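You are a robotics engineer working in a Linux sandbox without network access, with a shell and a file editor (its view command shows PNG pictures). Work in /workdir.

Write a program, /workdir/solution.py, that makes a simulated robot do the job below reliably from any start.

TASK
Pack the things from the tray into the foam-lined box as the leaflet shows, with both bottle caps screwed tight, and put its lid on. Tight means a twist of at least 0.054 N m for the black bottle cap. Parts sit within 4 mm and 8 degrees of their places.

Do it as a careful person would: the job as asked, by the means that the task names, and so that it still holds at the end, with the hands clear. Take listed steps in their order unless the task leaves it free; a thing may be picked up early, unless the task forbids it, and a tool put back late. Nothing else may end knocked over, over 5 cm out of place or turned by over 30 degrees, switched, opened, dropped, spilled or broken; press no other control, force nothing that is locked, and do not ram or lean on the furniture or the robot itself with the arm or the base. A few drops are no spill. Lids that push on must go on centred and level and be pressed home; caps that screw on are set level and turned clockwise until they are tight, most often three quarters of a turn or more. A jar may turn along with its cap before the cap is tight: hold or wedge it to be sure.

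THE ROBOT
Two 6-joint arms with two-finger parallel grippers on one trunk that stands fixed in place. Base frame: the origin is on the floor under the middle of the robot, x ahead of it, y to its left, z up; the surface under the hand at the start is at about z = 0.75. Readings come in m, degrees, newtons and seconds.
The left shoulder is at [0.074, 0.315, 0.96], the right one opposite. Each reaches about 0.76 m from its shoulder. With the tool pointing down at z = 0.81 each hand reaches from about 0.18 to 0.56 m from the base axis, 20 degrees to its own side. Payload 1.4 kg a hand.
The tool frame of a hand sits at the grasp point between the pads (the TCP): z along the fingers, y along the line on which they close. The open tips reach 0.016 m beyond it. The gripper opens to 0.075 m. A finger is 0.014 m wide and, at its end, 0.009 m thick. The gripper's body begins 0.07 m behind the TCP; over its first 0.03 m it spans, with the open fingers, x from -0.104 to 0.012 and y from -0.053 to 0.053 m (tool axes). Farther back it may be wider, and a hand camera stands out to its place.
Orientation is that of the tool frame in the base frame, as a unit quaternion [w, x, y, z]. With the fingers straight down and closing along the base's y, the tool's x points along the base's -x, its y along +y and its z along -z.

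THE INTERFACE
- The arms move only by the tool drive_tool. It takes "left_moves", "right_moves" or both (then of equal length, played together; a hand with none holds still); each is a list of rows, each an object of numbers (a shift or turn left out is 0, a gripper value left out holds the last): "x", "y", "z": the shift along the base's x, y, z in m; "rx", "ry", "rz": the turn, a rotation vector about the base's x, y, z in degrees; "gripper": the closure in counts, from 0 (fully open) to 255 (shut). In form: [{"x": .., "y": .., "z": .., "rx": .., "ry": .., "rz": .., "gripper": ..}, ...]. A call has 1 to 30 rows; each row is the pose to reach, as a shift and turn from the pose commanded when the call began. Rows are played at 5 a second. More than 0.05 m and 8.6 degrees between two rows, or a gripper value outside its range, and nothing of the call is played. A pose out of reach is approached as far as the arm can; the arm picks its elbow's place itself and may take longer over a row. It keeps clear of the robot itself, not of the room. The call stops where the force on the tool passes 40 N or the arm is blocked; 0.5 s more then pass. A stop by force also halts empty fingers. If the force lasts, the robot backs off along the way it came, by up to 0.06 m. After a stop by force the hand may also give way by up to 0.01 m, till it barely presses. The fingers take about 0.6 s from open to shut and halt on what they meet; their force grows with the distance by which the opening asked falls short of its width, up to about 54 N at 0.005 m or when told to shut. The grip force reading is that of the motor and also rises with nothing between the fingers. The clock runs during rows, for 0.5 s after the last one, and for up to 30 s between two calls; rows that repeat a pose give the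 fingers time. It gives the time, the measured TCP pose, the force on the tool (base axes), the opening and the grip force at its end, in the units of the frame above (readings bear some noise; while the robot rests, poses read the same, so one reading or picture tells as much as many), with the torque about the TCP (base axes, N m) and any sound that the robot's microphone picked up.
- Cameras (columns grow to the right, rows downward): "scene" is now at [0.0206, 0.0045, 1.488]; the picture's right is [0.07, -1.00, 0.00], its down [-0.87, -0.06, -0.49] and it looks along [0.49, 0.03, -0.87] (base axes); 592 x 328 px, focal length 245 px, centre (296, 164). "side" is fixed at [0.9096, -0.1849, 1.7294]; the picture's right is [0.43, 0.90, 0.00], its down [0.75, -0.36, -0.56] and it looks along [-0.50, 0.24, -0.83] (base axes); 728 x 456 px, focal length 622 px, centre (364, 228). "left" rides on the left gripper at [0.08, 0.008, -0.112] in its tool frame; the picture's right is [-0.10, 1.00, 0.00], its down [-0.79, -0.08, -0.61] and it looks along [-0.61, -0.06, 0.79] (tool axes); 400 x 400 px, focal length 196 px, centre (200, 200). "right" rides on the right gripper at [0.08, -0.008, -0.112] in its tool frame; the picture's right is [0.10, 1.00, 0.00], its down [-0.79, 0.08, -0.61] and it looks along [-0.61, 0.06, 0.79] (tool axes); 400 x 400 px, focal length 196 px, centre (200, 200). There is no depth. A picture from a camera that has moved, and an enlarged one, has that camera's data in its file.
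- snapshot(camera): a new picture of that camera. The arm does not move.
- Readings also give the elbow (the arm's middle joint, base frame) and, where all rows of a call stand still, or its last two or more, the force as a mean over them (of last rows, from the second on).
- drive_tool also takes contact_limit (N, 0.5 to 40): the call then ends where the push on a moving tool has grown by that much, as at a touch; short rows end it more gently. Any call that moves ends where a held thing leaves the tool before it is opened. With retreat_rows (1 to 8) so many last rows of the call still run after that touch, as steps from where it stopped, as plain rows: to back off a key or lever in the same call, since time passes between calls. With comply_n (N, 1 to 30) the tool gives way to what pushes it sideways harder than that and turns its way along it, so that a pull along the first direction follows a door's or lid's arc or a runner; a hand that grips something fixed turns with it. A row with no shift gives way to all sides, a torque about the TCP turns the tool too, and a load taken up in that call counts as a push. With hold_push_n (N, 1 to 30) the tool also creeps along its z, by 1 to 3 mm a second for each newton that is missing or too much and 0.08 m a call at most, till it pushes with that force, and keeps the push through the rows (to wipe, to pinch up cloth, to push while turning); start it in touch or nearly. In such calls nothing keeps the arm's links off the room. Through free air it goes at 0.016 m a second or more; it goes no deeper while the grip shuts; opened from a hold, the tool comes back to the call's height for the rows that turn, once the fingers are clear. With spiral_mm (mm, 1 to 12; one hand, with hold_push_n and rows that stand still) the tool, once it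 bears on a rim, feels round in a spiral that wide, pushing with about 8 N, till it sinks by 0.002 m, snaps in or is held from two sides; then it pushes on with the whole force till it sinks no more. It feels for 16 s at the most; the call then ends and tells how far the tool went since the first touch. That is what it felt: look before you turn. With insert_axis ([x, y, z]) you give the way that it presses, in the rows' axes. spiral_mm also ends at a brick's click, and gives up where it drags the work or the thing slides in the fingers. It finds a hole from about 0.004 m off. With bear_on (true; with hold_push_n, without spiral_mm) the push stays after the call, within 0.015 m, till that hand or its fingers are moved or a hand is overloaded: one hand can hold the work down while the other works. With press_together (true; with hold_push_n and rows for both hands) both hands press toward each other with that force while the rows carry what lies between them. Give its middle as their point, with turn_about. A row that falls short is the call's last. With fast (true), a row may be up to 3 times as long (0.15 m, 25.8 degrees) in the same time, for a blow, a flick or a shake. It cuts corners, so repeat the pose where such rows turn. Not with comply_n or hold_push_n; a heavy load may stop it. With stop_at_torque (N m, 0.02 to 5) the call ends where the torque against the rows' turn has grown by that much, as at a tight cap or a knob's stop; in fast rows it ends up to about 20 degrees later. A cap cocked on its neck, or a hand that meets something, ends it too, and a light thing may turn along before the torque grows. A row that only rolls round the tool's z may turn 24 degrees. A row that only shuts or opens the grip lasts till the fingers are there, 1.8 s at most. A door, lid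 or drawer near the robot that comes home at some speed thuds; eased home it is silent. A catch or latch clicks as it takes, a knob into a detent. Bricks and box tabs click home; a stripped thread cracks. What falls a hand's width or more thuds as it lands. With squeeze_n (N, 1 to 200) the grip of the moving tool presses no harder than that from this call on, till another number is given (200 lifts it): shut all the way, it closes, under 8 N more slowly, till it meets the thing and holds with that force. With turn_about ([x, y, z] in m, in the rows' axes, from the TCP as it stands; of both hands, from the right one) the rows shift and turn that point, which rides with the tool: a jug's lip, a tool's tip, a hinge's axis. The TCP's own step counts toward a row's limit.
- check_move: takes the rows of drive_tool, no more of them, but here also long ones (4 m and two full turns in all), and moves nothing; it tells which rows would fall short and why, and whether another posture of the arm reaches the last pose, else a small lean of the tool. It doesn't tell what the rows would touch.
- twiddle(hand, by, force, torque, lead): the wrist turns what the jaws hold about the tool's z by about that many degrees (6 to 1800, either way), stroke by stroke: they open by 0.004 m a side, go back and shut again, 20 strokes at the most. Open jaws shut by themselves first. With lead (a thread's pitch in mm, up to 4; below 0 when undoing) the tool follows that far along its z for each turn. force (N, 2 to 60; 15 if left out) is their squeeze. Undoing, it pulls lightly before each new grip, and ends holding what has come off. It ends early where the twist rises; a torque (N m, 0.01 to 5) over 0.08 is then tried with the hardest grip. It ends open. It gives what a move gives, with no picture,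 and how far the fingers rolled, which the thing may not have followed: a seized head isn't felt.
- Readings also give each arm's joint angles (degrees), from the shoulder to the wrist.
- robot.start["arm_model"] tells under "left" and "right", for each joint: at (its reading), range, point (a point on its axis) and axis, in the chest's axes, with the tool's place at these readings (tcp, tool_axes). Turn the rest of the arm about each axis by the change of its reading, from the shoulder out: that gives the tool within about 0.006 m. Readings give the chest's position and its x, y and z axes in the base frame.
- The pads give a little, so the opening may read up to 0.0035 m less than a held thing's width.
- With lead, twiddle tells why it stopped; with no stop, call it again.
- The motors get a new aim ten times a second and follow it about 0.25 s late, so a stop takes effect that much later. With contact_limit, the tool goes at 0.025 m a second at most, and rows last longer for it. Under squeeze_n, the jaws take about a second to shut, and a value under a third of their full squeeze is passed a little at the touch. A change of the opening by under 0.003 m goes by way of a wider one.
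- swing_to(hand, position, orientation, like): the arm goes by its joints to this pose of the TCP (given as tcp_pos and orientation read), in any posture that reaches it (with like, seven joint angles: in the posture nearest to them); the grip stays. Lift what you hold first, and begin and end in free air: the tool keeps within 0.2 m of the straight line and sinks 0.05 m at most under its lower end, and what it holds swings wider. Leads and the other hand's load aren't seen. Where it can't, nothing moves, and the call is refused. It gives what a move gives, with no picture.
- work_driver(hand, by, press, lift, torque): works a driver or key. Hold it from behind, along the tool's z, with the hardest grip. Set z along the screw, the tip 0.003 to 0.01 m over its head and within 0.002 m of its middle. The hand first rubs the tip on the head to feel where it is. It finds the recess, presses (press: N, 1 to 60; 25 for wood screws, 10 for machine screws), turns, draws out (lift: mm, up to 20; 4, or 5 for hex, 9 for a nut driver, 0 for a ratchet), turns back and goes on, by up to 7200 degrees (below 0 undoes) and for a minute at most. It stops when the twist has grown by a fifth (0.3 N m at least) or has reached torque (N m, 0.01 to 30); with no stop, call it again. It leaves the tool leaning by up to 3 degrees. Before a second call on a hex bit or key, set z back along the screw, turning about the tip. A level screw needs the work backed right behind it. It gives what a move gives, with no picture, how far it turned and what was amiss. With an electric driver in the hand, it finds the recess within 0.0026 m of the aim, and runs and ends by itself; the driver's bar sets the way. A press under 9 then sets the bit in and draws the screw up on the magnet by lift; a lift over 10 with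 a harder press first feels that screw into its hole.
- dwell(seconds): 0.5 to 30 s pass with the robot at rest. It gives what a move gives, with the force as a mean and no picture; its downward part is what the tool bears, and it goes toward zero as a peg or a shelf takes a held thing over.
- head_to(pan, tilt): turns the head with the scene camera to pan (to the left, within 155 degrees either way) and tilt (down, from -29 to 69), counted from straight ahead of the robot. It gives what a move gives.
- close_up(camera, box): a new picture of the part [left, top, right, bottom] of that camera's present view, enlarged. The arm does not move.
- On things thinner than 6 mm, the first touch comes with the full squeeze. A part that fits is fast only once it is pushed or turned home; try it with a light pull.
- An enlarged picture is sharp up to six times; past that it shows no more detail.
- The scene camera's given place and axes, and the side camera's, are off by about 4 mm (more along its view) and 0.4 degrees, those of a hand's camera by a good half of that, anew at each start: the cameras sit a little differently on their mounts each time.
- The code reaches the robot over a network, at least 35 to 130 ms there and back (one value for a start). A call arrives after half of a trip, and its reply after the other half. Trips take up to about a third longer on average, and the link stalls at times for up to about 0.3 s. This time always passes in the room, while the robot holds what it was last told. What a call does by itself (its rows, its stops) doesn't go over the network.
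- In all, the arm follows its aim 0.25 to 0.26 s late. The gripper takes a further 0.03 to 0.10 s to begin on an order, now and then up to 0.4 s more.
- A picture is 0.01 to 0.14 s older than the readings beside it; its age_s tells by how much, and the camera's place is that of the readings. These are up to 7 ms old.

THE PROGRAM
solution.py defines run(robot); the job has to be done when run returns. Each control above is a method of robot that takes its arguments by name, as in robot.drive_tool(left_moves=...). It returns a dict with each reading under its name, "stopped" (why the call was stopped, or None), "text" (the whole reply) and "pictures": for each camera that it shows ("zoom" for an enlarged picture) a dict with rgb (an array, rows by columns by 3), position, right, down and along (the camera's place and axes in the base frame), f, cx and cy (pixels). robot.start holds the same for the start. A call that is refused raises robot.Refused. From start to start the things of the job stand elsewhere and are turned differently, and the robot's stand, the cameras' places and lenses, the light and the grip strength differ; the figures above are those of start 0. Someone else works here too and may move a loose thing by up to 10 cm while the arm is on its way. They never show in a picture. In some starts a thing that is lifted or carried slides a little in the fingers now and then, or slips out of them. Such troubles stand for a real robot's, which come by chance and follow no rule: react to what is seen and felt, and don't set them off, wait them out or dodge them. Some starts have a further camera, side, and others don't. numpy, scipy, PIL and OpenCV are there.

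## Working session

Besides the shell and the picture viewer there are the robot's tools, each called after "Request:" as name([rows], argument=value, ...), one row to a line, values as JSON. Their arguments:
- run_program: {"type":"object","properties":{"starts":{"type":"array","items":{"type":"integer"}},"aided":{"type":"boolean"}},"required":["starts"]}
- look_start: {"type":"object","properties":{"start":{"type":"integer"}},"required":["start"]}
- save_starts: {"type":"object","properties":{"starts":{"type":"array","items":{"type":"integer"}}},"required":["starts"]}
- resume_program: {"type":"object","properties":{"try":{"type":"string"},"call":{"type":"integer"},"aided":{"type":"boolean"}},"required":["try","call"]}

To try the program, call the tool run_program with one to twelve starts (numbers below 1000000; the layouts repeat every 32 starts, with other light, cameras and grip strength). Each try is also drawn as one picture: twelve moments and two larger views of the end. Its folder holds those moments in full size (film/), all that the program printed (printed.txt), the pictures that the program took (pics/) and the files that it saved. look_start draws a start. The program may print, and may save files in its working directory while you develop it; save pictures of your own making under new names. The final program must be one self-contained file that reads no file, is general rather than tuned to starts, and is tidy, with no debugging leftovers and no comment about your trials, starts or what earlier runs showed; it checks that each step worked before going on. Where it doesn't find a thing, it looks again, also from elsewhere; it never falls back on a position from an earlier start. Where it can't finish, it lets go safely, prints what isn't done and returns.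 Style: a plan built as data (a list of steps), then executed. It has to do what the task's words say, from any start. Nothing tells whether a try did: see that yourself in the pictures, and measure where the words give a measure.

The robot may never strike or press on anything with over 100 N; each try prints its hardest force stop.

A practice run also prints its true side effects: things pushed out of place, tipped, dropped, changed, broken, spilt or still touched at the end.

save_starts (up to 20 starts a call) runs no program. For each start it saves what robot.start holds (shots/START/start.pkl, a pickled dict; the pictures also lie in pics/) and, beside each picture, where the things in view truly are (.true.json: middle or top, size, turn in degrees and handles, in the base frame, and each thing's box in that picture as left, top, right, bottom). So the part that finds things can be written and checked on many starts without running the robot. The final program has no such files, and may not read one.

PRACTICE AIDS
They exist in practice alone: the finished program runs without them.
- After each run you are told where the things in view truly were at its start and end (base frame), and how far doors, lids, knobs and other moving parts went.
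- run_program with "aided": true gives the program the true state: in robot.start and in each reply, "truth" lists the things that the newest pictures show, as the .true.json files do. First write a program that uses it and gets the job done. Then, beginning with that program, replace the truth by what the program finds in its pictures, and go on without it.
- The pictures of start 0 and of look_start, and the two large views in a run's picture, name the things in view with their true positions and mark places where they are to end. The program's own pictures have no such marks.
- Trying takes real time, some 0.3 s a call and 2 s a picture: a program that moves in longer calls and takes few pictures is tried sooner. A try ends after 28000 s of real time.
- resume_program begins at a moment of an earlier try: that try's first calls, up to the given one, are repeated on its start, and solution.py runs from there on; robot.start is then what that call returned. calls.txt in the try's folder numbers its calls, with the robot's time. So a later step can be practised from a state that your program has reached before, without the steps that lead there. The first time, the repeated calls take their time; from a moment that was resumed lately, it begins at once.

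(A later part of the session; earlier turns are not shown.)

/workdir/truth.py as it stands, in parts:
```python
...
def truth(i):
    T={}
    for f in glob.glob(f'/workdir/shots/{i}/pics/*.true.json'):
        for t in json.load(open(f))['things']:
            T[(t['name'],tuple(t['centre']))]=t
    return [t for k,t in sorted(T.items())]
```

```bash
cd /workdir; cat src/75_work.py
```

```text
# ---------------------------------------------------------------- carrying parts

SQUEEZE, FIRM_SQUEEZE = 30, 50  # N
HEAVY = ('battery', 'adaptor', 'heater', 'lid')
PROBE = 0.014                   # how far a part is sent into its place, to feel whether it enters
LID_PRESS = 0.018               # how far the hand is sent past the lid's seat; the soft arm makes that about 9 N


class Packer(Bench):
    errand = None   # the place that the carried part is meant for, and the room that it is to leave free
    source = None   # the pose from which it was taken

    def seats(self, name):
        """The poses at which a part may be let go in its place, and what each costs."""
        place = PLACES[name]
        if place.kind == 'cap':
            yaws = np.arange(0, 360, 30) * DEG
            return self.box @ shift(place.x, place.y, place.floor) @ turn(Z, yaws), 0 * yaws
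        if name == 'lid':
            poses = self.box @ shift(z=place.floor) @ turn(Z, [0, np.pi])
            return poses, 2.0 * (poses[:, :3, X] @ self.lid.pose[:3, X] < 0)
        ways = [(0, 0, 0), (0.007, 0, 0.4)]
        if abs(place.y) > 0.04:
            ways += [(0.011, np.sign(place.y) * tilt * DEG, 0.5 + 0.15 * tilt) for tilt in (4, 8)]
        poses = [shift(place.x, place.y, place.floor + drop) @ turn(X, tilt) @ turn(Z, yaw)
                 for drop, tilt, _ in ways for yaw in (0, np.pi)]
        return self.box @ np.array(poses), np.repeat([cost for *_, cost in ways], 2)

    def bottle_for(self, cap):
        return self.packed(cap.replace('cap', 'bottle'))

    def rests(self, part, keep_free=()):
        """The free poses on the tray and the lid at which a part may be set down, and what each costs."""
        if part is self.lid:
            return self.lid_place[None], np.zeros(1)
        others = [other.body for other in self.parts if other not in (part, self.lid)]
        others += [(self.box, BOX.solids), (self.lid.pose, LID.solids[1:]), *self.fixed[1:], *keep_free]
        upright = part.pose[Z, Z] > 0.7
        on_tray = resting_places(part.shape, self.tray @ shift(z=TRAY_FLOOR * MM), (0.157, 0.137), others, upright)
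        on_lid = resting_places(part.shape, self.lid.pose @ shift(z=LID_TOP * MM), (0.13, 0.09), others, upright)
        return np.concatenate([on_tray[0], on_lid[0]]), np.r_[on_tray[1], on_lid[1] + 0.8]

    def plan(self, part, place, keep_free=(), without=()):
        """The next carry of a part toward its place (with none: aside) or, if a hand holds it, the rest of this carry."""
        arms, grasps, obstacles = list(self.arms.values()), grasps_for(part.kind), self.obstacles(part, *without)
        holder = self.holder_of(part)
        if holder:
            grasps = Grasps(np.concatenate([grasps.tools, [inverse(holder.held)]]), np.r_[grasps.widths, holder.opening],
                            np.r_[grasps.costs, 3])
            take = np.full((len(arms), len(grasps.costs)), np.inf)
            take[arms.index(holder), -1] = -3
        else:
            take = np.array([station_costs(arm, part.pose, grasps, obstacles) for arm in arms])
        if place is None:
            ends, leave = [None], np.zeros((1, take.size))
        else:
            ends, prices = self.seats(place)
            leave = np.array([np.concatenate([station_costs(arm, end, grasps, obstacles) + price + 0.8 * self.blind(arm, end, grasps)
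                                              for arm in arms]) for end, price in zip(ends, prices)])
        leg = first_leg(arms, grasps, take.ravel(), leave, ends, lambda: self.rests(part, keep_free), obstacles, bool(place))
        cost = leg.cost if leg else np.inf
        if not holder and part is not self.lid and part.pose[Z, Z] > 0.95 and take.min() > 0.7:
            askew = askew_grasps(part.kind)
            for arm in arms:
                costs = station_costs(arm, part.pose, askew, obstacles) + askew.costs + 2.5 * CARRY_COST + leave.min()
                if costs.min() < cost:
                    cost, best = costs.min(), costs.argmin()
                    leg = Leg(arm, askew.tools[best], askew.widths[best], None, False, cost)
        return leg

    def blind(self, arm, end, grasps):
        """For each grasp, whether a wall of the box would hide the place from the hand's camera."""
        mouth = inverse(self.box) @ shift(z=0.02) @ end
        return hidden((mouth @ grasps.tools @ arm.model.mount)[:, :3, 3], mouth[:3, 3], box_shape().solids[:4], 0)

    def choose(self, places):
        """The next carry for one of the places: its part, its errand and its leg."""
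        for place in places:
            options = [(part, (place, ()), self.plan(part, place)) for part in self.loose(PLACES[place].kind)]
            options = [option for option in options if option[2]]
            if options:
                return min(options, key=lambda option: option[2].cost)
        for place in places:
            for part in self.loose(PLACES[place].kind):
                option = self.clear_way(part, place)
                if option:
                    return option
        raise Trouble(f'no way was found to pack the {places[0]}')

    def clear_way(self, part, place):
        """A carry that takes away one of the loose parts that keep the hand from this one."""
        near = sorted(set(self.loose()) - {part, self.lid}, key=lambda other: gap(other.pose, part.pose)[0])
        for without in [*([other] for other in near[:6]), *itertools.combinations(near[:5], 2), near]:
            leg = self.plan(part, place, (), without)
            if leg is None:
                continue
            hand = [(leg.arm.above(part.pose @ leg.grasp, height), open_hand(leg.width)) for height in (0, 0.03)]
            for other in without:
                if clearance(other.shape.solids, other.pose, hand)[0] < 0.006:
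                    aside = self.plan(other, None, hand)
                    if aside:
                        return other, (None, hand), aside
        return None

    def pack(self, *places):
        """Puts parts into these places, in any order."""
        for _ in range(10 * len(places)):
            waiting = [place for place in places if not self.packed(place)]
            if not waiting:
                return
            arm, leg = self.holder(), None
            if not arm:
                part, self.errand, leg = self.choose(waiting)
                arm = leg.arm
                t = part.pose @ leg.grasp
                LOG(part.kind, self.errand[0], arm.side, 'final' if leg.final else 'askew' if leg.end is None else 'rest', 'cost %.1f slant %.0f tilt %.0f' % (leg.cost, np.arccos(np.clip(-t[2, 2], -1, 1)) / DEG, np.arcsin(t[2, 1]) / DEG), leg.grasp[:3, 3] / MM, leg.grasp[:3, 1])
                self.pick(arm, part, leg)
            self.deliver(arm, leg)
        raise Trouble(f'the {waiting[0]} does not get to its place')

    def deliver(self, arm, leg):
        """Takes the part in a hand to its place or to a resting place."""
        part, arrived = arm.part, False
        for _ in range(5):
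            if not self.still_fits(arm, leg):
                leg, arrived = self.plan(part, *self.errand) or self.way_back(arm), False
                LOG(' replanned', leg.final, leg.cost)
            if arrived:
                break
            self.hover(arm, leg.end @ inverse(arm.held))
            part.pose, before = arm.tool @ arm.held, self.box
            view = arm.look(np.vstack([part.corners, leg.end[:3, 3]]), 0.07)
            self.check_hold(arm, view)
            if leg.final:
                self.check_box([view], leg.end, spread(0.5, (4, 4, 2)))
                leg.end = self.box @ inverse(before) @ leg.end
                if part.kind == 'cap':
                    bottle = self.bottle_for(self.errand[0])
                    self.sight(arm, bottle, (0.5, 0.5, 2), (0.8, 0.8, 0.4), 0.02)
                    leg.end[:2, 3] = apply(bottle.pose, (0, 0, bottle.shape.high[Z]))[0, :2]
            else:
                self.check_around(arm)
            arrived = True
        else:
            raise Trouble(f'the {part.kind} keeps moving in the fingers')
        if leg.final:
            self.insert(arm, self.errand[0], inverse(self.box) @ leg.end)
        else:
            self.set_down(arm, leg.end)

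    def hold_cost(self, arm, pose, least):
        """What it costs to leave the part in a hand at a pose, as it now sits in the fingers."""
        hold = Grasps(inverse(arm.held)[None], np.array([arm.opening]), np.zeros(1))
        return station_costs(arm, pose, hold, self.obstacles(), least)[0]

    def still_fits(self, arm, leg):
        return leg is not None and leg.end is not None and (leg.end is self.source or self.hold_cost(arm, leg.end, LEAST_ROOM / 3) < np.inf)

    def way_back(self, arm):
        """A leg that takes the part in a hand to any resting place, or else to where it was taken."""
        poses, prices = self.rests(arm.part)
        costs = reach_costs(arm, poses @ inverse(arm.held)) + prices
        for best in np.argsort(costs)[:150]:
            if self.hold_cost(arm, poses[best], LEAST_ROOM) < np.inf:
                return Leg(arm, inverse(arm.held), arm.opening, poses[best], False, costs[best])
        return Leg(arm, inverse(arm.held), arm.opening, self.source, False, np.inf)

    def hover(self, arm, tool, opening=None):
        self.call(arm).travel(arm.above(tool, LIFT), self.surroundings(), opening)
        arm.settle(arm.above(tool, LIFT), 0.004)

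    def reach_round(self, arm, part, grasp, width):
        """Brings the open fingers round a part, looking at it on the way down."""
        self.hover(arm, part.pose @ grasp, width + 2 * FINGER_GAP)
        self.sight(arm, part, (0.3, 0.3, 3), (4, 4, 1), 0.02)
        self.check_around(arm)
        arm.column(part.pose @ grasp, 0.03)
        arm.settle(arm.above(part.pose @ grasp, 0.03), 0.002)
        self.sight(arm, part, (0.3, 0.3, 1), (1, 1, 0.7))
        tool = part.pose @ grasp
        arm.column(tool, 0, 0.01, gain=0)
        LOG(' down', D(tool, arm.tool), arm.force)
        if arm.tool[Z, 3] > tool[Z, 3] + 0.007 or not arm.settle(tool, 0.0015):
            arm.mishaps.append(tool)
            raise Trouble(f'the fingers did not get round the {part.kind}')

    def pick(self, arm, part, leg):
        self.reach_round(arm, part, leg.grasp, leg.width)
        found = fit(part.shape, part.pose, [arm.look(part.corners)], part.doubt(0.3, 0.5), self.blockers(part))
        LOG(' last sight', round(found.support, 2), found.count, D(part.pose, found.pose))
        part.pose, tool = found.pose if found.support > 0.4 else part.pose, arm.tool
        arm.grip(0, FIRM_SQUEEZE if part.kind in HEAVY else SQUEEZE)
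        LOG(' grip', arm.opening, leg.width, D(tool, arm.tool), arm.force)
        if arm.empty:
            arm.mishaps.append(tool)
            raise Lost(f'the fingers missed the {part.kind}')
        shares = (1, 0.7, 0.4, 0) if leg.end is None else (1,)
        arm.taken = [squared(inverse(tool) @ part.pose, part.kind, share) for share in shares]
        arm.part, arm.held, self.source = part, arm.taken[0], part.pose
        arm.rise()
        self.check_hold(arm, arm.look(apply(arm.tool @ arm.held, part.shape.corners), 0.02))
        LOG(' opening', arm.opening)

    def check_hold(self, arm, view):
        """Brings up to date how a part sits in the fingers."""
        part, walls = arm.part, [(self.box, box_shape().solids[:4])]
        if arm.empty:
            raise Lost(f'the {part.kind} has slipped out of the fingers')

        def near(held, turns, shifts):
            return fit(part.shape, arm.tool @ held, [view], lever(inverse(held)) @ spread(turns, shifts), walls)

        if len(arm.taken) > 1:
            fits = [near(held, 3, 2) for held in arm.taken]
            LOG(' askew', [(round(f.support, 2), D(arm.taken[0], inverse(arm.tool) @ f.pose)) for f in fits], D(arm.taken[0], arm.taken[-1]))
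            arm.taken = [inverse(arm.tool) @ max(fits, key=lambda found: found.support).pose]
        found, slid = near(arm.taken[0], 0.8, 0.7), near(arm.taken[0], (1, 6, 1), (4, 0.7, 4))
        if max(found.support, slid.support) < 0.5:
            slid = max(slid, near(arm.taken[0], (1, 15, 1), (8, 0.7, 8)), key=lambda one: one.support)
        LOG(' hold', round(found.support, 2), round(slid.support, 2), found.count, D(arm.taken[0], inverse(arm.tool) @ found.pose), D(arm.taken[0], inverse(arm.tool) @ slid.pose))
        if slid.support > found.support + (0.25 if part.kind == 'cap' else 0.1):
            found, arm.taken = slid, [inverse(arm.tool) @ slid.pose]
        SHOW(view, part.shape, found.pose)
        part.pose, arm.held = found.pose, inverse(arm.tool) @ found.pose

    def insert(self, arm, name, seat):
        """Lowers the part in a hand into its place, to a pose in the box's frame, and lets it go."""
        part, place = arm.part, PLACES[name]
        depth = place.mouth - seat[Z, 3]
        mouth, probe = shift(z=depth) @ seat, min(depth, PROBE)
        arm.ease(self.box @ mouth @ inverse(arm.held), 0.028, 0.018)
        view = self.look_at_mouth(arm, mouth)
        self.check_hold(arm, view)
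        self.check_box([view], self.box @ mouth, spread(0.3, 1.5))
        tool = self.box @ mouth @ inverse(arm.held)
        arm.ease(tool, 0.012, 0.008, 0.004)
        LOG(' at', D(self.box @ mouth, arm.tool @ arm.held))
        for hop in range(14):
            arm.column(tool, -probe, 0.005, gain=0)
            LOG(' in', D(self.box @ mouth, arm.tool @ arm.held), arm.force)
            if arm.tool[Z, 3] < tool[Z, 3] - 0.6 * probe:
                break
            aside = 0.25 * MM * max(hop - 1, 0) * np.array([np.cos(2.4 * hop), np.sin(2.4 * hop)])
            blocked, tool = tool, self.corrected(arm, tool, shift(*aside) @ mouth)
            arm.column(blocked, 0.016, gain=0)
            arm.column(tool, 0.006, 0.004, gain=0)
        else:
            arm.mishaps.append(self.box @ seat @ inverse(arm.held))
            raise Trouble(f'the {part.kind} does not go into its place')
        if part is self.lid:
            arm.column(tool, -depth - LID_PRESS, 0.004, gain=0)
            LOG(' pressed', D(self.box @ seat, arm.tool @ arm.held), arm.force, TEXT(arm.text))
        if depth > probe:
            arm.column(tool, -depth, 0.004, gain=0)
            LOG(' down to', D(self.box @ seat, arm.tool @ arm.held), arm.force)
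        part.pose = arm.tool @ arm.held
        self.release(arm)
        view = arm.look(part.corners, 0.03)
        self.check_box([view], part.pose, spread(0.4, (2.5, 2.5, 1.5)))
        self.check_seat(arm, part, name, standing(*seat[:2, 3], place.floor, yaw_of(seat)), [view])

    def look_at_mouth(self, arm, mouth):
        part = arm.part
        part.pose = arm.tool @ arm.held
        return arm.look(np.vstack([part.corners, apply(self.box @ mouth, part.shape.corners[::2])]), 0.03)

    def corrected(self, arm, tool, mouth):
        """A better aim for a hand whose part has come to rest on the rim of its place.

        That the part touches the rim tells its distance from the camera, so one picture shows how far off it is.
        """
        part, view = arm.part, self.look_at_mouth(arm, mouth)
        if arm.empty:
            raise Lost(f'the {part.kind} has slipped out of the fingers')
        box = self.fit_box([view], self.box @ mouth, spread(0.5, (2, 2, 3)))
        resting = shift(z=(box @ mouth - part.pose)[Z, 3]) @ part.pose
        found = fit(part.shape, resting, [view], spread(25 * np.linalg.norm(part.shape.size), (2.5, 2.5, 0.5)),
                    [(box, box_shape().solids[:4])])
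        SHOW(view, part.shape, found.pose)
        LOG(' rests', round(found.support, 2), found.count, D(box @ mouth, found.pose), D(resting, found.pose))
        arm.held = inverse(arm.tool) @ found.pose
        arm.taken, miss = [arm.held], to_step(inverse(box @ mouth) @ found.pose)
        tool = self.box @ mouth @ to_pose(-miss * [0.6, 0.6, 0.6, 0.85, 0.85, 0]) @ inverse(self.box @ mouth) @ tool
        return shift(z=(self.box @ mouth - tool @ arm.held)[Z, 3]) @ tool

    def sits(self, part, place, home, views):
        """Whether the views show a part at home in its place, rather than caught on the way there. Its pose is kept."""
        depth, blockers = place.mouth - place.floor, self.blockers(part)
        tilts = np.minimum(0.6 * depth / part.shape.size[[Y, X]] / DEG, (4, 8))
        seated = fit(part.shape, home, views, spread(1.5, (1, 1, 2)), blockers)
        stuck = max((fit(part.shape, shift(z=share * depth) @ home, views, spread((*tilts, 2), (2.5, 2, 0.2 * depth / MM)), blockers)
                     for share in (0.4, 0.9)), key=lambda one: one.support)
        found = stuck if stuck.support > seated.support + 0.07 else seated
        LOG(' seated', part.kind, round(seated.support, 2), round(stuck.support, 2), seated.count, D(home, seated.pose), D(home, stuck.pose))
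        SHOW(views[0], part.shape, found.pose)
        part.pose = found.pose if found.support > 0.45 else None
        high = (apply(found.pose, part.shape.corners) - apply(home, part.shape.corners))[:, Z].max()
        return found.support > 0.45 and high < (0.003 if part is self.lid else 0.005)

    def check_seat(self, arm, part, name, home, views):
        """Counts a part as packed if it has settled at a pose in the box's frame; in doubt it looks from all sides."""
        part.place, place = None, PLACES[name]
        if not self.sits(part, place, self.box @ home, views):
            part.pose = shift(z=(place.mouth - place.floor) / 2) @ self.box @ home
            if not self.sits(part, place, self.box @ home, self.study(arm, part)):
                if part.pose is None:
                    part.pose = self.box @ home
                    self.forget(part)
                raise Trouble(f'the {part.kind} is not in its place')
        part.pose, part.place = self.box @ home, name

    def release(self, arm):
        arm.grip(arm.opening + 2 * FINGER_GAP + 1 * MM)
        arm.part = None
        arm.rise()

    def set_down(self, arm, pose):
        part, tool = arm.part, pose @ inverse(arm.held)
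        arm.column(tool, 0.008)
        arm.settle(arm.above(tool, 0.008), 0.0015)
        arm.column(tool, -0.004, 0.004, gain=0)
        LOG(' set down', D(pose, arm.tool @ arm.held), arm.force)
        if (arm.tool @ arm.held)[Z, 3] > pose[Z, 3] + 0.004:
            arm.mishaps.append(tool)
            raise Trouble(f'something is in the way of the {part.kind}')
        part.pose = pose
        self.release(arm)
        self.sight(arm, part, (0.3, 0.3, 3), (3, 3, 1), 0.02)
```

```bash
cd /workdir; cat src/80_run.py src/99_dev.py; cat build.py t17.py dev.py rep.py
```

```text
# ---------------------------------------------------------------- caps, lid and recovery

PITCH = 0.0025
CAP_Z, TIGHT_CAP_Z = 0.066, 0.062   # of a cap's foot in the box's frame, when it is set on and when it is tight
LEAST_TURN = 240 * DEG
CAP_SQUEEZE = 12        # N
TWIST = 0.07            # N m at which a stroke ends; the job asks for 0.054
CAP_WIDTH = 0.019       # leaves the open fingers a little less than the usual gap
STROKE_STEP = 6 * DEG


class Job(Packer):
    def stroke_for(self, cap):
        """The arm that can turn a cap farthest at one go, and its grasps along that stroke, clockwise."""
        yaws = -np.arange(0, 2 * np.pi, STROKE_STEP)
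        pose, obstacles = self.box @ shift(*(inverse(self.box) @ cap.pose)[:2, 3], TIGHT_CAP_Z), self.obstacles(*self.caps())
        strokes = []
        for arm, slant in itertools.product(self.arms.values(), np.array([0, 15, 30, -15, 45]) * DEG):
            tools = turn(Z, yaws) @ shift(z=0.0105) @ turn(Y, slant) @ shift(z=0.016) @ POINT_DOWN
            costs = station_costs(arm, pose, Grasps(tools, np.full(len(yaws), CAP_WIDTH), 0 * yaws), obstacles, 0.003)
            good = np.tile(np.isfinite(costs) & (arm.model.leeway(pose @ tools) > 5 * DEG), 2)
            for first in range(len(yaws)):
                length = np.argmin(good[first:])
                strokes.append((min(length * STROKE_STEP, 150 * DEG) - 2 * abs(slant) + 0.001 * length, length, arm,
                                np.roll(tools, -first, 0)[:length]))
        _, length, arm, tools = max(strokes, key=lambda stroke: stroke[0] - 9 * (stroke[1] < 7))
        if length < 7:
            raise Trouble('no hand can turn the cap')
        return arm, inverse(cap.pose) @ shift(z=cap.pose[Z, 3] - pose[Z, 3]) @ pose @ tools

    def caps(self):
        return [part for part in self.parts if part.kind == 'cap' and part.place]

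    def twist(self, arm, cap, stroke, squeeze, **options):
        """Grips a cap, turns it along a stroke and goes back open; gives the clockwise angle and why it ended."""
        arm.settle(cap.pose @ stroke[0], 0.001)
        arm.grip(0, squeeze)
        if arm.empty:
            cap.place = None
            self.forget(cap)
            raise Lost('the cap is not on its bottle')
        start, angles = arm.tool, -np.unwrap(yaw_of(stroke @ inverse(stroke[0])))
        path = arm.model.joints(shift(z=-0.0015 - PITCH * angles / (2 * np.pi)) @ cap.pose @ stroke)
        stopped = arm.drive(subdivide([arm.joints, *path[1:], path[-1]]), gain=0, **options)
        reached = np.linalg.norm(path - arm.joints, axis=1).argmin()
        LOG(' twist', round(angles[reached] / DEG), (stopped or '')[:45], D(start, arm.tool), arm.torque, arm.force, arm.opening, [t for t in TEXT(arm.text) if 'stopped' not in t])
        if stopped:
            centre = shift(*cap.pose[:3, 3])
            eased = centre @ turn(Z, 4 * DEG) @ inverse(centre) @ arm.tool
            arm.drive(subdivide([arm.joints, arm.model.joints(eased)]), gain=0)
        arm.grip(CAP_WIDTH + 2 * FINGER_GAP)
        cap.turned += angles[reached]
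        cap.pose[Z, 3] = self.box[Z, 3] + max(CAP_Z - PITCH * max(cap.turned, 0) / (2 * np.pi), TIGHT_CAP_Z)
        arm.drive(subdivide([arm.joints, *arm.model.joints(cap.pose @ stroke[reached::-1])]))
        return angles[reached], stopped

    def screw_on(self, name):
        """Sets a cap on its bottle and turns it until two strokes in a row end at the twist that makes it tight.

        The light grip slips before the thread can be harmed. A cap that jams early is undone, to be set on anew.
        """
        self.pack(name)
        cap, stalls = self.packed(name), 0
        arm, stroke = self.stroke_for(cap)
        LOG('screw', arm.side, len(stroke) * STROKE_STEP / DEG, np.arccos(-stroke[0][2, 2].clip(-1, 1)) / DEG)
        self.reach_round(arm, cap, stroke[0], CAP_WIDTH)
        for _ in range(4 + int(8 * np.pi / (len(stroke) * STROKE_STEP))):
            angle, stopped = self.twist(arm, cap, stroke, CAP_SQUEEZE + max(cap.turned - 4 * np.pi, 0), stop_at_torque=TWIST)
            if stopped and 'torque' not in stopped:
                raise Trouble(f'the hand was stopped at the cap: {stopped}')
            stalls = 0 if not stopped else stalls + 1 if angle < 40 * DEG else 1
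            if stalls == 2:
                break
        jammed = stalls < 2 or cap.turned < LEAST_TURN
        if jammed or not self.sits_down(arm, cap):
            self.unscrew(arm, cap, stroke)
            raise Trouble(f'the {name} did not get tight')

    def sits_down(self, arm, cap):
        """Whether a cap shows level, and as far down on its bottle as a tight one."""
        arm.rise()
        view = arm.look(cap.corners, 0.06)
        self.check_box([view], cap.pose, spread((0.3, 0.3, 3), (3, 3, 1)))
        found = fit(cap.shape, cap.pose, [view], spread(2, (0.7, 0.7, 3)), self.blockers(cap))
        LOG(' screwed', round(cap.turned / DEG), round(found.support, 2), D(cap.pose, found.pose), (inverse(self.box) @ found.pose)[:3, 3] / MM)
        SHOW(view, cap.shape, found.pose)
        return found.support > 0.45 and found.pose[Z, 3] < self.box[Z, 3] + CAP_Z - 0.0005 and found.pose[Z, Z] > np.cos(6 * DEG)

    def unscrew(self, arm, cap, stroke):
        self.reach_round(arm, cap, stroke[-1], CAP_WIDTH)
        cap.turned = min(cap.turned, 4 * np.pi)
        for _ in range(2 + int(cap.turned / (len(stroke) * STROKE_STEP))):
            self.twist(arm, cap, stroke[::-1], 2 * CAP_SQUEEZE)
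        cap.place, cap.turned = None, 0

    def inspect(self):
        """Makes sure, before the lid hides them, where the box is and that the parts are still in their places."""
        arm, parts = self.arms['right'], [part for part in self.parts if part.place]
        views = self.tour(arm, np.array([apply(part.pose, part.shape.middle)[0] for part in parts]), 4)
        self.check_box(views, self.box, spread((0.1, 0.1, 1), (4, 4, 1)))
        for part in parts:
            found = refine(part.shape, part.pose, views, spread(2, 1.5), 2 * MM, self.blockers(part))
            LOG(' inspect', part.place, round(found.support, 2), found.count, D(part.pose, found.pose))
            if found.count > 60 and found.support < 0.65 and part.kind != 'cap' and 'bottle' not in part.kind:
                self.check_seat(arm, part, part.place, inverse(self.box) @ part.pose, views)

    def close(self):
        self.pack(*POCKETS)
        if not self.holder():
            self.inspect()
        self.pack('lid')

    def uncover(self):
        """Takes a lid that is not home from the box back to the table."""
        self.errand, leg = (None, ()), self.plan(self.lid, None)
        if leg is None:
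            raise Trouble('no hand can take the lid')
        self.pick(leg.arm, self.lid, leg)
        self.deliver(leg.arm, leg)

    def clear_hands(self):
        """Gives up a part that has slipped out, and takes the hands up from between things."""
        for arm in self.arms.values():
            if arm.part and arm.empty:
                self.forget(arm.part)
                arm.part = None
            if arm.room(arm.tool, self.surroundings())[0] < 0.005:
                arm.rise()

    def recover(self):
        """Finds out anew where things are, after a trouble."""
        self.clear_hands()
        if not self.surveys:
            return
        if self.loose('lid') and self.lid.pose[Z, 3] > TABLE_Z + 0.04:
            self.uncover()
        moved = self.follow_box()
        if self.loose('lid') and not self.arms['right'].part:
            self.find_lid()
        if self.missing() or not moved and set(self.loose()) - {self.lid}:
            self.survey()

    def put_back(self):
        """Sets down what a hand still holds."""
        if arm := self.holder():
            end = self.way_back(arm).end
            self.hover(arm, end @ inverse(arm.held))
            self.set_down(arm, end)


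# ---------------------------------------------------------------- the plan

TRIES = 6
PLAN = [  # what each step is for, its method and the arguments
    ('find the box and calibrate the arms', Job.prepare, ()),
    ('find the lid', Job.find_lid, ()),
    ('find the parts', Job.survey, ()),
    ('pack the bottles', Job.pack, ('teal bottle', 'brown bottle')),
    ("screw on the teal bottle's cap", Job.screw_on, ('teal cap',)),
    ("screw on the brown bottle's cap", Job.screw_on, ('brown cap',)),
    ('pack the soap and the batteries', Job.pack, ('soap', 'left battery', 'right battery')),
    ('pack the plugs', Job.pack, ('charger', 'adaptor', 'heater')),
    ('pack the reels', Job.pack, ('red reel', 'white reel')),
    ('pack the tubes', Job.pack, ('green tube', 'white tube')),
    ('pack the cartons', Job.pack, ('thread', 'plasters', 'cotton buds')),
    ('check the box and put the lid on', Job.close, ()),
    ('take the hands away', Job.park, ())]


def attempt(job, title, *actions):
    """Carries out some actions; tells whether they worked."""
    try:
        for action in actions:
            action()
    except (Trouble, job.robot.Refused, ValueError) as trouble:
        print(f'Trouble in "{title}": {trouble}')
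        LOG('TROUBLE', title, repr(trouble), WHERE(trouble))
        return False
    return True


def run(robot):
    job = Job(robot)
    for number, (title, method, arguments) in enumerate(PLAN):
        step = partial(method, job, *arguments)
        if not (attempt(job, title, step) or any(attempt(job, title, job.recover, step) for _ in range(TRIES))):
            for action in (job.clear_hands, job.put_back, job.park):
                attempt(job, 'let go', action)
            print('Not done:', '; '.join(title for title, *_ in PLAN[number:]))
            return
    print('The box is packed and closed.')


def LOG(*words):
    pass


def SHOW(*words):
    pass


def D(a, b):
    step = to_step(inverse(a) @ b)
    return '[%.1f %.1f %.1f | %.1f %.1f %.1f]' % (*step[3:] / MM, *step[:3] / DEG)


def TEXT(text):
    return [line for line in text.split('\n') if not line.startswith(('left_', 'right_', 'chest', 't:', 'right joints', 'left joints'))]


def WHERE(trouble):
    import traceback
    return '<'.join(f'{f.name}:{f.lineno}' for f in traceback.extract_tb(trouble.__traceback__)[::-1][:5])
import glob
open('/workdir/kit.py','w').write(''.join(open(f).read() for f in sorted(glob.glob('/workdir/src/*.py'))).rstrip()+'\n')
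from dev import *
from harness import truthparts
def mkjob(i):
    s=pickle.load(open(f'shots/{i}/start.pkl','rb'));job=Job(Fake(s));job.park=lambda *a:None;job.find_furniture();T=truth(i);b=[t for t in T if 'box' in t['name']][0]
    job.box=standing(*b['centre'][:2],.75,b['yaw']*DEG);job.parts=[job.lid]+truthparts(T);return job
if __name__=='__main__':
  for i in map(int,sys.argv[1:]):
    job=mkjob(i);job.parts=[job.lid];leg=job.plan(job.lid,'lid')
    o=''
    if leg: 
        t=job.lid.pose@leg.grasp;e=leg.end@leg.grasp
        o='%s final %s cost %.1f slant %.0f lee %.0f %.0f turn %.0f w %.3f'%(leg.arm.side,leg.final,leg.cost,np.arccos(-t[2,2].clip(-1,1))/DEG,leg.arm.model.leeway(t)/DEG,leg.arm.model.leeway(e)/DEG,yaw_of(inverse(job.lid.pose)@leg.end)/DEG,leg.width)
    print(i,desc(job.box)[[0,1,3]],desc(job.lid.pose)[[0,1,3]],o,flush=True)
import os;os.environ["OPENBLAS_NUM_THREADS"]="1"
import sys,pickle,time,json
sys.path.insert(0,'/workdir')
from kit import *
from mont import mont
from truth import truth
np.set_printoptions(precision=3,suppress=True,linewidth=200)
def draw(view,things,scale=2,blockers=(),img=None,col=(255,255,0)):
    im=cv2.resize(view.rgb,None,fx=scale,fy=scale,interpolation=cv2.INTER_CUBIC) if img is None else img
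    for sh,po in things:
        p,a,rim=visible_edges(sh,po,view,blockers)
        for u,r in zip(view.project(apply(po,p)) if len(p) else [],rim):
            x,y=(u+.5)*scale
            im[int(y),int(x)]=col if r>.5 else (255,0,255)
    return im
def desc(p): return np.r_[p[:3,3]*1000,yaw_of(p)/DEG,np.arccos(min(1,p[2,2]))/DEG].round(1)
def rectv(v,o,ex,ey,w,h,res,grid=None):
    i,j=np.meshgrid(np.arange(w)-w/2+.5,np.arange(h)-h/2+.5)
    P=np.array(o)+i[...,None]*res*np.array(ex)+j[...,None]*res*np.array(ey)
    uv=v.project(P).astype(np.float32);im=cv2.remap(v.rgb,uv[...,0],uv[...,1],cv2.INTER_CUBIC)
    if grid:
        g=grid/res
        for a in np.arange(-int(w/2/g),int(w/2/g)+1):
            for b in np.arange(-int(h/2/g),int(h/2/g)+1):
                x,y=int(w/2+a*g),int(h/2+b*g)
                im[max(y-1,0):y+1,max(x-1,0):x+1]=(255,0,0) if a==0 or b==0 else (0,255,255)
    return im
def tri(obs):
    A=0;b=0;R=[]
    for v,u in obs:
        d=v.pose[:3,:3]@unit(np.r_[(np.array(u)-v.centre)/v.focal,1]);P=np.eye(3)-np.outer(d,d);A=A+P;b=b+P@v.pose[:3,3];R.append((P,v.pose[:3,3]))
    x=np.linalg.solve(A,b);return x,[round(np.linalg.norm(P@(x-c))*1e3,1) for P,c in R]
def shapefit(make,x0,views,sig,blockers=(),widths=(4,3,2,1.5,1,1,.7,.7),rimonly=False):
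    x=np.array(x0,float);sig=np.array(sig,float)
    for w in widths:
        sh,po=make(x);per=[make(x+1e-3*e) for e in np.eye(len(x))];J=[];r=[];W=[]
        for v in views:
            eye=(inverse(po)@v.pose)[:3,3];P,idx,rim=sh.contour(eye);idx=idx[v.sees(apply(po,P[idx]),blockers)]
            if rimonly: idx=idx[rim[idx]]
            if len(idx): idx=idx[~hidden(P[idx],eye,sh.solids,-.3*MM)]
            if len(idx)<3: continue
            px,n,_=edge_geometry(P[idx],sh.along[idx],po,v)
            sc=v.focal/np.linalg.norm(eye)/1000;wp=max(.6,w*sc*.4)
            _,o,s=match_edges(P[idx],sh.along[idx],rim[idx],po,v,wp)[:3]
            cols=[]
            for s2,p2 in per:
                Q=s2.contour((inverse(p2)@v.pose)[:3,3])[0]
                j=np.argmin(((P[idx][:,None]-Q[None])**2).sum(2)+1e-6*(1-abs(sh.along[idx]@s2.along.T)),1)
                cols.append(np.clip(((v.project(apply(p2,Q[j]))-px)*n).sum(1)/1e-3/wp,-200,200))
            J.append(np.array(cols).T);r.append(o);W.append(s)
        J,r,W=map(np.concatenate,(J,r,W));d=0*x
        for _ in range(3):
            ww=W/(1+(r-J@d)**2)**2;H=J.T*ww@J+np.diag(sig**-2);d=np.linalg.solve(H,J.T*ww@r-(x-x0)/sig**2)
        x=x+d
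    return x,np.sqrt(np.diag(inverse(H))),ww.mean()
def loadall(f):
    out=[]
    with open(f,'rb') as h:
        while True:
            try: out.append(pickle.load(h))
            except EOFError: return out
import glob
from PIL import Image
def views(run,tags=None,side=None,ns=None):
    want=ns
    rec=loadall(f'/workdir/runs/{run}/rec.pkl');files=sorted((f for f in glob.glob(f'/workdir/runs/{run}/pics/*.png') if '/000_' not in f),key=lambda f:int(os.path.basename(f).split('_')[0]))
    ns=[n for n,name,k,r in rec[1:] for c in (r.get('pictures') or {})];F=dict(zip(ns[::-1],files[::-1]));out=[]
    for d in loadall(f'/workdir/runs/{run}/views.pkl'):
        if (tags is None or d['tag'] in tags) and side in (None,d['side']) and (want is None or d['n'] in want):
            v=View(dict(rgb=np.array(Image.open(F.get(d['n']) or F[d['n']-1]).convert('RGB')),f=d['f'],cx=d['c'][0]+.5,cy=d['c'][1]+.5),d['pose'],[(d['tool'],hand_solids(round(d['opening']/MM))[:10])])
            v.d=d;v.tag=d['tag'];v.n=d['n'];out.append(v)
    return out
KIND={'brown bath':'brown bottle','teal mouth':'teal bottle','blue trave':'battery','pink soap ':'soap','black trav':'adaptor','white mat ':'heater','orange cub':'charger','white cabl':'white reel','red cable ':'red reel','white show':'white tube','green hand':'green tube','yellow pla':'plasters','purple cot':'cotton buds','beige thre':'thread'}
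def truthposes(T):
    out=[]
    for t in T:
        k=KIND.get(t['name'][:10])
        if k is None: continue
        if t['tilt']>45: out.append((k,standing(*t['centre'][:2],t['foot_top_z'][0],t['yaw']*DEG)@postures(SHAPES[k])[1]))
        else: out.append((k,standing(*t['centre'][:2],t['foot_top_z'][0],t['yaw']*DEG)))
    return out
class Fake:
    def __init__(s,start): s.start=start
    def snapshot(s,camera): return s.start
"""rep.py RUN: short account of each start"""
import sys,glob,re
for d in sorted(glob.glob(f'/workdir/runs/{sys.argv[1]}*')):
    L=open(d+'/log.txt').read().split('\n');print('#####',d.split('/')[-1],L[-2][:60],'picks',sum(' grip ' in l for l in L),'tries',sum('  in [' in l for l in L),'seats',sum(' seated ' in l for l in L))
    for l in L:
        if any(w in l for w in ('TROUBLE','CRASH','screwed','pressed','gone','confirm','True'*(' follow' in l)or'@@',*sys.argv[2:])): print(l[:230])
```

```bash
cd /workdir; cat t13.py; cat truth.py; cat sub.py; cat sf.py; printf "import sys\nsys.path.insert(0,'/workdir')\nfrom harness import *\ndef run(robot): full(robot)\n" > solution.py; python build.py; python -c "
from truth import truth
for t in truth(0): print({k:t[k] for k in t if k not in ('box',)})" | head -5
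```

```text
from dev import *
import os
ORDER=[['teal bottle','brown bottle'],['soap','left battery','right battery'],['charger','heater','adaptor'],['red reel','white reel'],['green tube','white tube'],['thread','cotton buds','plasters']]
for i in map(int,sys.argv[1:]):
    s=pickle.load(open(f'shots/{i}/start.pkl','rb'));job=Job(Fake(s));job.find_furniture();T=truth(i);b=[t for t in T if 'box' in t['name']][0]
    job.box=standing(*b['centre'][:2],.75,b['yaw']*DEG);P=[list(p) for p in truthposes(T)];arms=list(job.arms.values());t0=time.process_time();o=[];done=set()
    if len(P)!=15: print('only',len(P))
    def obs(k): return job.fixed+[(job.box,job.box_shape.solids),(job.tray,TRAY.solids),(job.lid,LID.solids)]+[(p,SHAPES[n].solids) for j,(n,p) in enumerate(P) if j!=k]
    for step in ORDER:
        for name in step:
            kind=name.split()[-1] if 'battery' in name else name
            ks=[j for j,(n,p) in enumerate(P) if n==kind and j not in done]
            if not ks: continue
            x,y,*_=POCKETS[name];goal=job.box@shift(x*MM,y*MM,.01)@turn(Z,np.array([0,np.pi]));txt=''
            for tries in range(5):
                legs=[]
                for k in ks:
                    O=obs(k);tw=np.array([0,-12,12,-24,24,-36,36]);p=P[k][1];c=shift(*apply(p,SHAPES[kind].middle)[0])
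                    R=resting_places(SHAPES[kind],job.tray,[o_ for o_ in O if o_[1] is not TRAY.solids and o_ is not job.fixed[0]],p[2,2]>.9)
                    leg=first_leg(arms,grasps_for(kind),([p],[0]),(goal,[0,0]),R,O)
                    if leg is None:
                        leg=first_leg(arms,grasps_for(kind),(c@turn(Z,tw*DEG)@inverse(c)@p,abs(tw)/12),(goal,[0,0]),R,O)
                        if leg: txt+='~'
                    if leg: legs.append((leg.cost,k,leg))
                if not legs:
                    k=ks[0];g=grasps_for(kind);tk=[np.isfinite(station_costs(a,P[k][1],g,obs(k))).sum() for a in arms];tk0=[np.isfinite(station_costs(a,P[k][1],g,job.fixed)).sum() for a in arms];lv=[np.isfinite(station_costs(a,goal[0],g,obs(k))).sum() for a in arms]
                    txt+='!!%s%s%s'%(np.array(tk),np.array(tk0),np.array(lv));P[k][1]=goal[0];break
                _,k,leg=min(legs,key=lambda l:l[0]);ks=[k];P[k][1]=leg.end
                txt+=leg.arm.side[0].upper()+'%d'%np.round(np.arccos(np.clip(-(leg.start@leg.grasp)[2,2],-1,1))/DEG)
                if leg.final: break
            done.add(k);o.append((name[:2]+name.split()[-1][:2] if ' ' in name else name[:4])+':'+txt)
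    print(i,'%.0fs'%(time.process_time()-t0),' '.join(o),flush=True)
import json,glob
def truth(i):
    T={}
    for f in glob.glob(f'/workdir/shots/{i}/pics/*.true.json'):
        for t in json.load(open(f))['things']:
            T[(t['name'],tuple(t['centre']))]=t
    return [t for k,t in sorted(T.items())]
def sub(f,a,b):
    f='/workdir/src/'+[x for x in __import__('os').listdir('/workdir/src') if x.startswith(str(f))][0] if isinstance(f,int) else f
    s=open(f).read();assert a in s,(f,a);open(f,'w').write(s.replace(a,b))
def between(f,a,b,new):
    f='/workdir/src/'+[x for x in __import__('os').listdir('/workdir/src') if x.startswith(str(f))][0] if isinstance(f,int) else f
    s=open(f).read();i=s.index(a);j=s.index(b,i) if b else len(s);open(f,'w').write(s[:i]+new+s[j:])
"""sf.py run n0 n1 [size]: the program's pictures with their fits drawn in"""
from dev import *
run=sys.argv[1];run=[d for d in sorted(os.listdir('runs')) if d.startswith(run)][0]
ns=set()
for a in sys.argv[2].split(','):
    a=list(map(int,a.split('-')));ns|=set(range(a[0],a[-1]+1))
size=int(sys.argv[3]) if len(sys.argv)>3 else 400
F=loadall(f'runs/{run}/fits.pkl');ims=[];lab=[];B=box_shape()
for v in views(run,ns=ns):
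    k=size/v.rgb.shape[1];im=cv2.resize(v.rgb,(size,size),interpolation=cv2.INTER_AREA if k<1 else cv2.INTER_CUBIC)
    for n,kind,pose in F:
        if n==v.n:
            sh=B if kind=='box' else SHAPES[kind];p,a,w=visible_edges(sh,pose,v)
            for u in (v.project(apply(pose,p)) if len(p) else []):
                x,y=((u+.5)*k).astype(int);im[y:y+1+(size>450),x:x+1+(size>450)]=(0,255,255) if kind=='box' else (255,255,0)
    ims.append(im);lab.append(f'{v.n} {v.tag}')
mont(ims,min(len(ims),1600//size),'v/a.png',lab)
{'name': 'beige thread carton', 'centre': [0.392, 0.378, 0.777], 'size': [0.02, 0.02, 0.046], 'yaw': -1.0, 'tilt': 0, 'foot_top_z': [0.754, 0.8]}
{'name': 'black travel adaptor', 'centre': [0.499, 0.549, 0.781], 'size': [0.06, 0.03, 0.062], 'yaw': 159.0, 'tilt': 0, 'foot_top_z': [0.75, 0.812]}
{'name': 'blue travel battery', 'centre': [0.573, 0.295, 0.787], 'size': [0.103, 0.023, 0.066], 'yaw': -90.0, 'tilt': 0, 'foot_top_z': [0.754, 0.82]}
{'name': 'blue travel battery', 'centre': [0.573, 0.435, 0.787], 'size': [0.103, 0.023, 0.066], 'yaw': -90.0, 'tilt': 0, 'foot_top_z': [0.754, 0.82]}
{'name': 'brown bath oil bottle', 'centre': [0.295, 0.238, 0.785], 'size': [0.024, 0.024, 0.063], 'yaw': 89.0, 'tilt': 0, 'foot_top_z': [0.754, 0.817]}
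```

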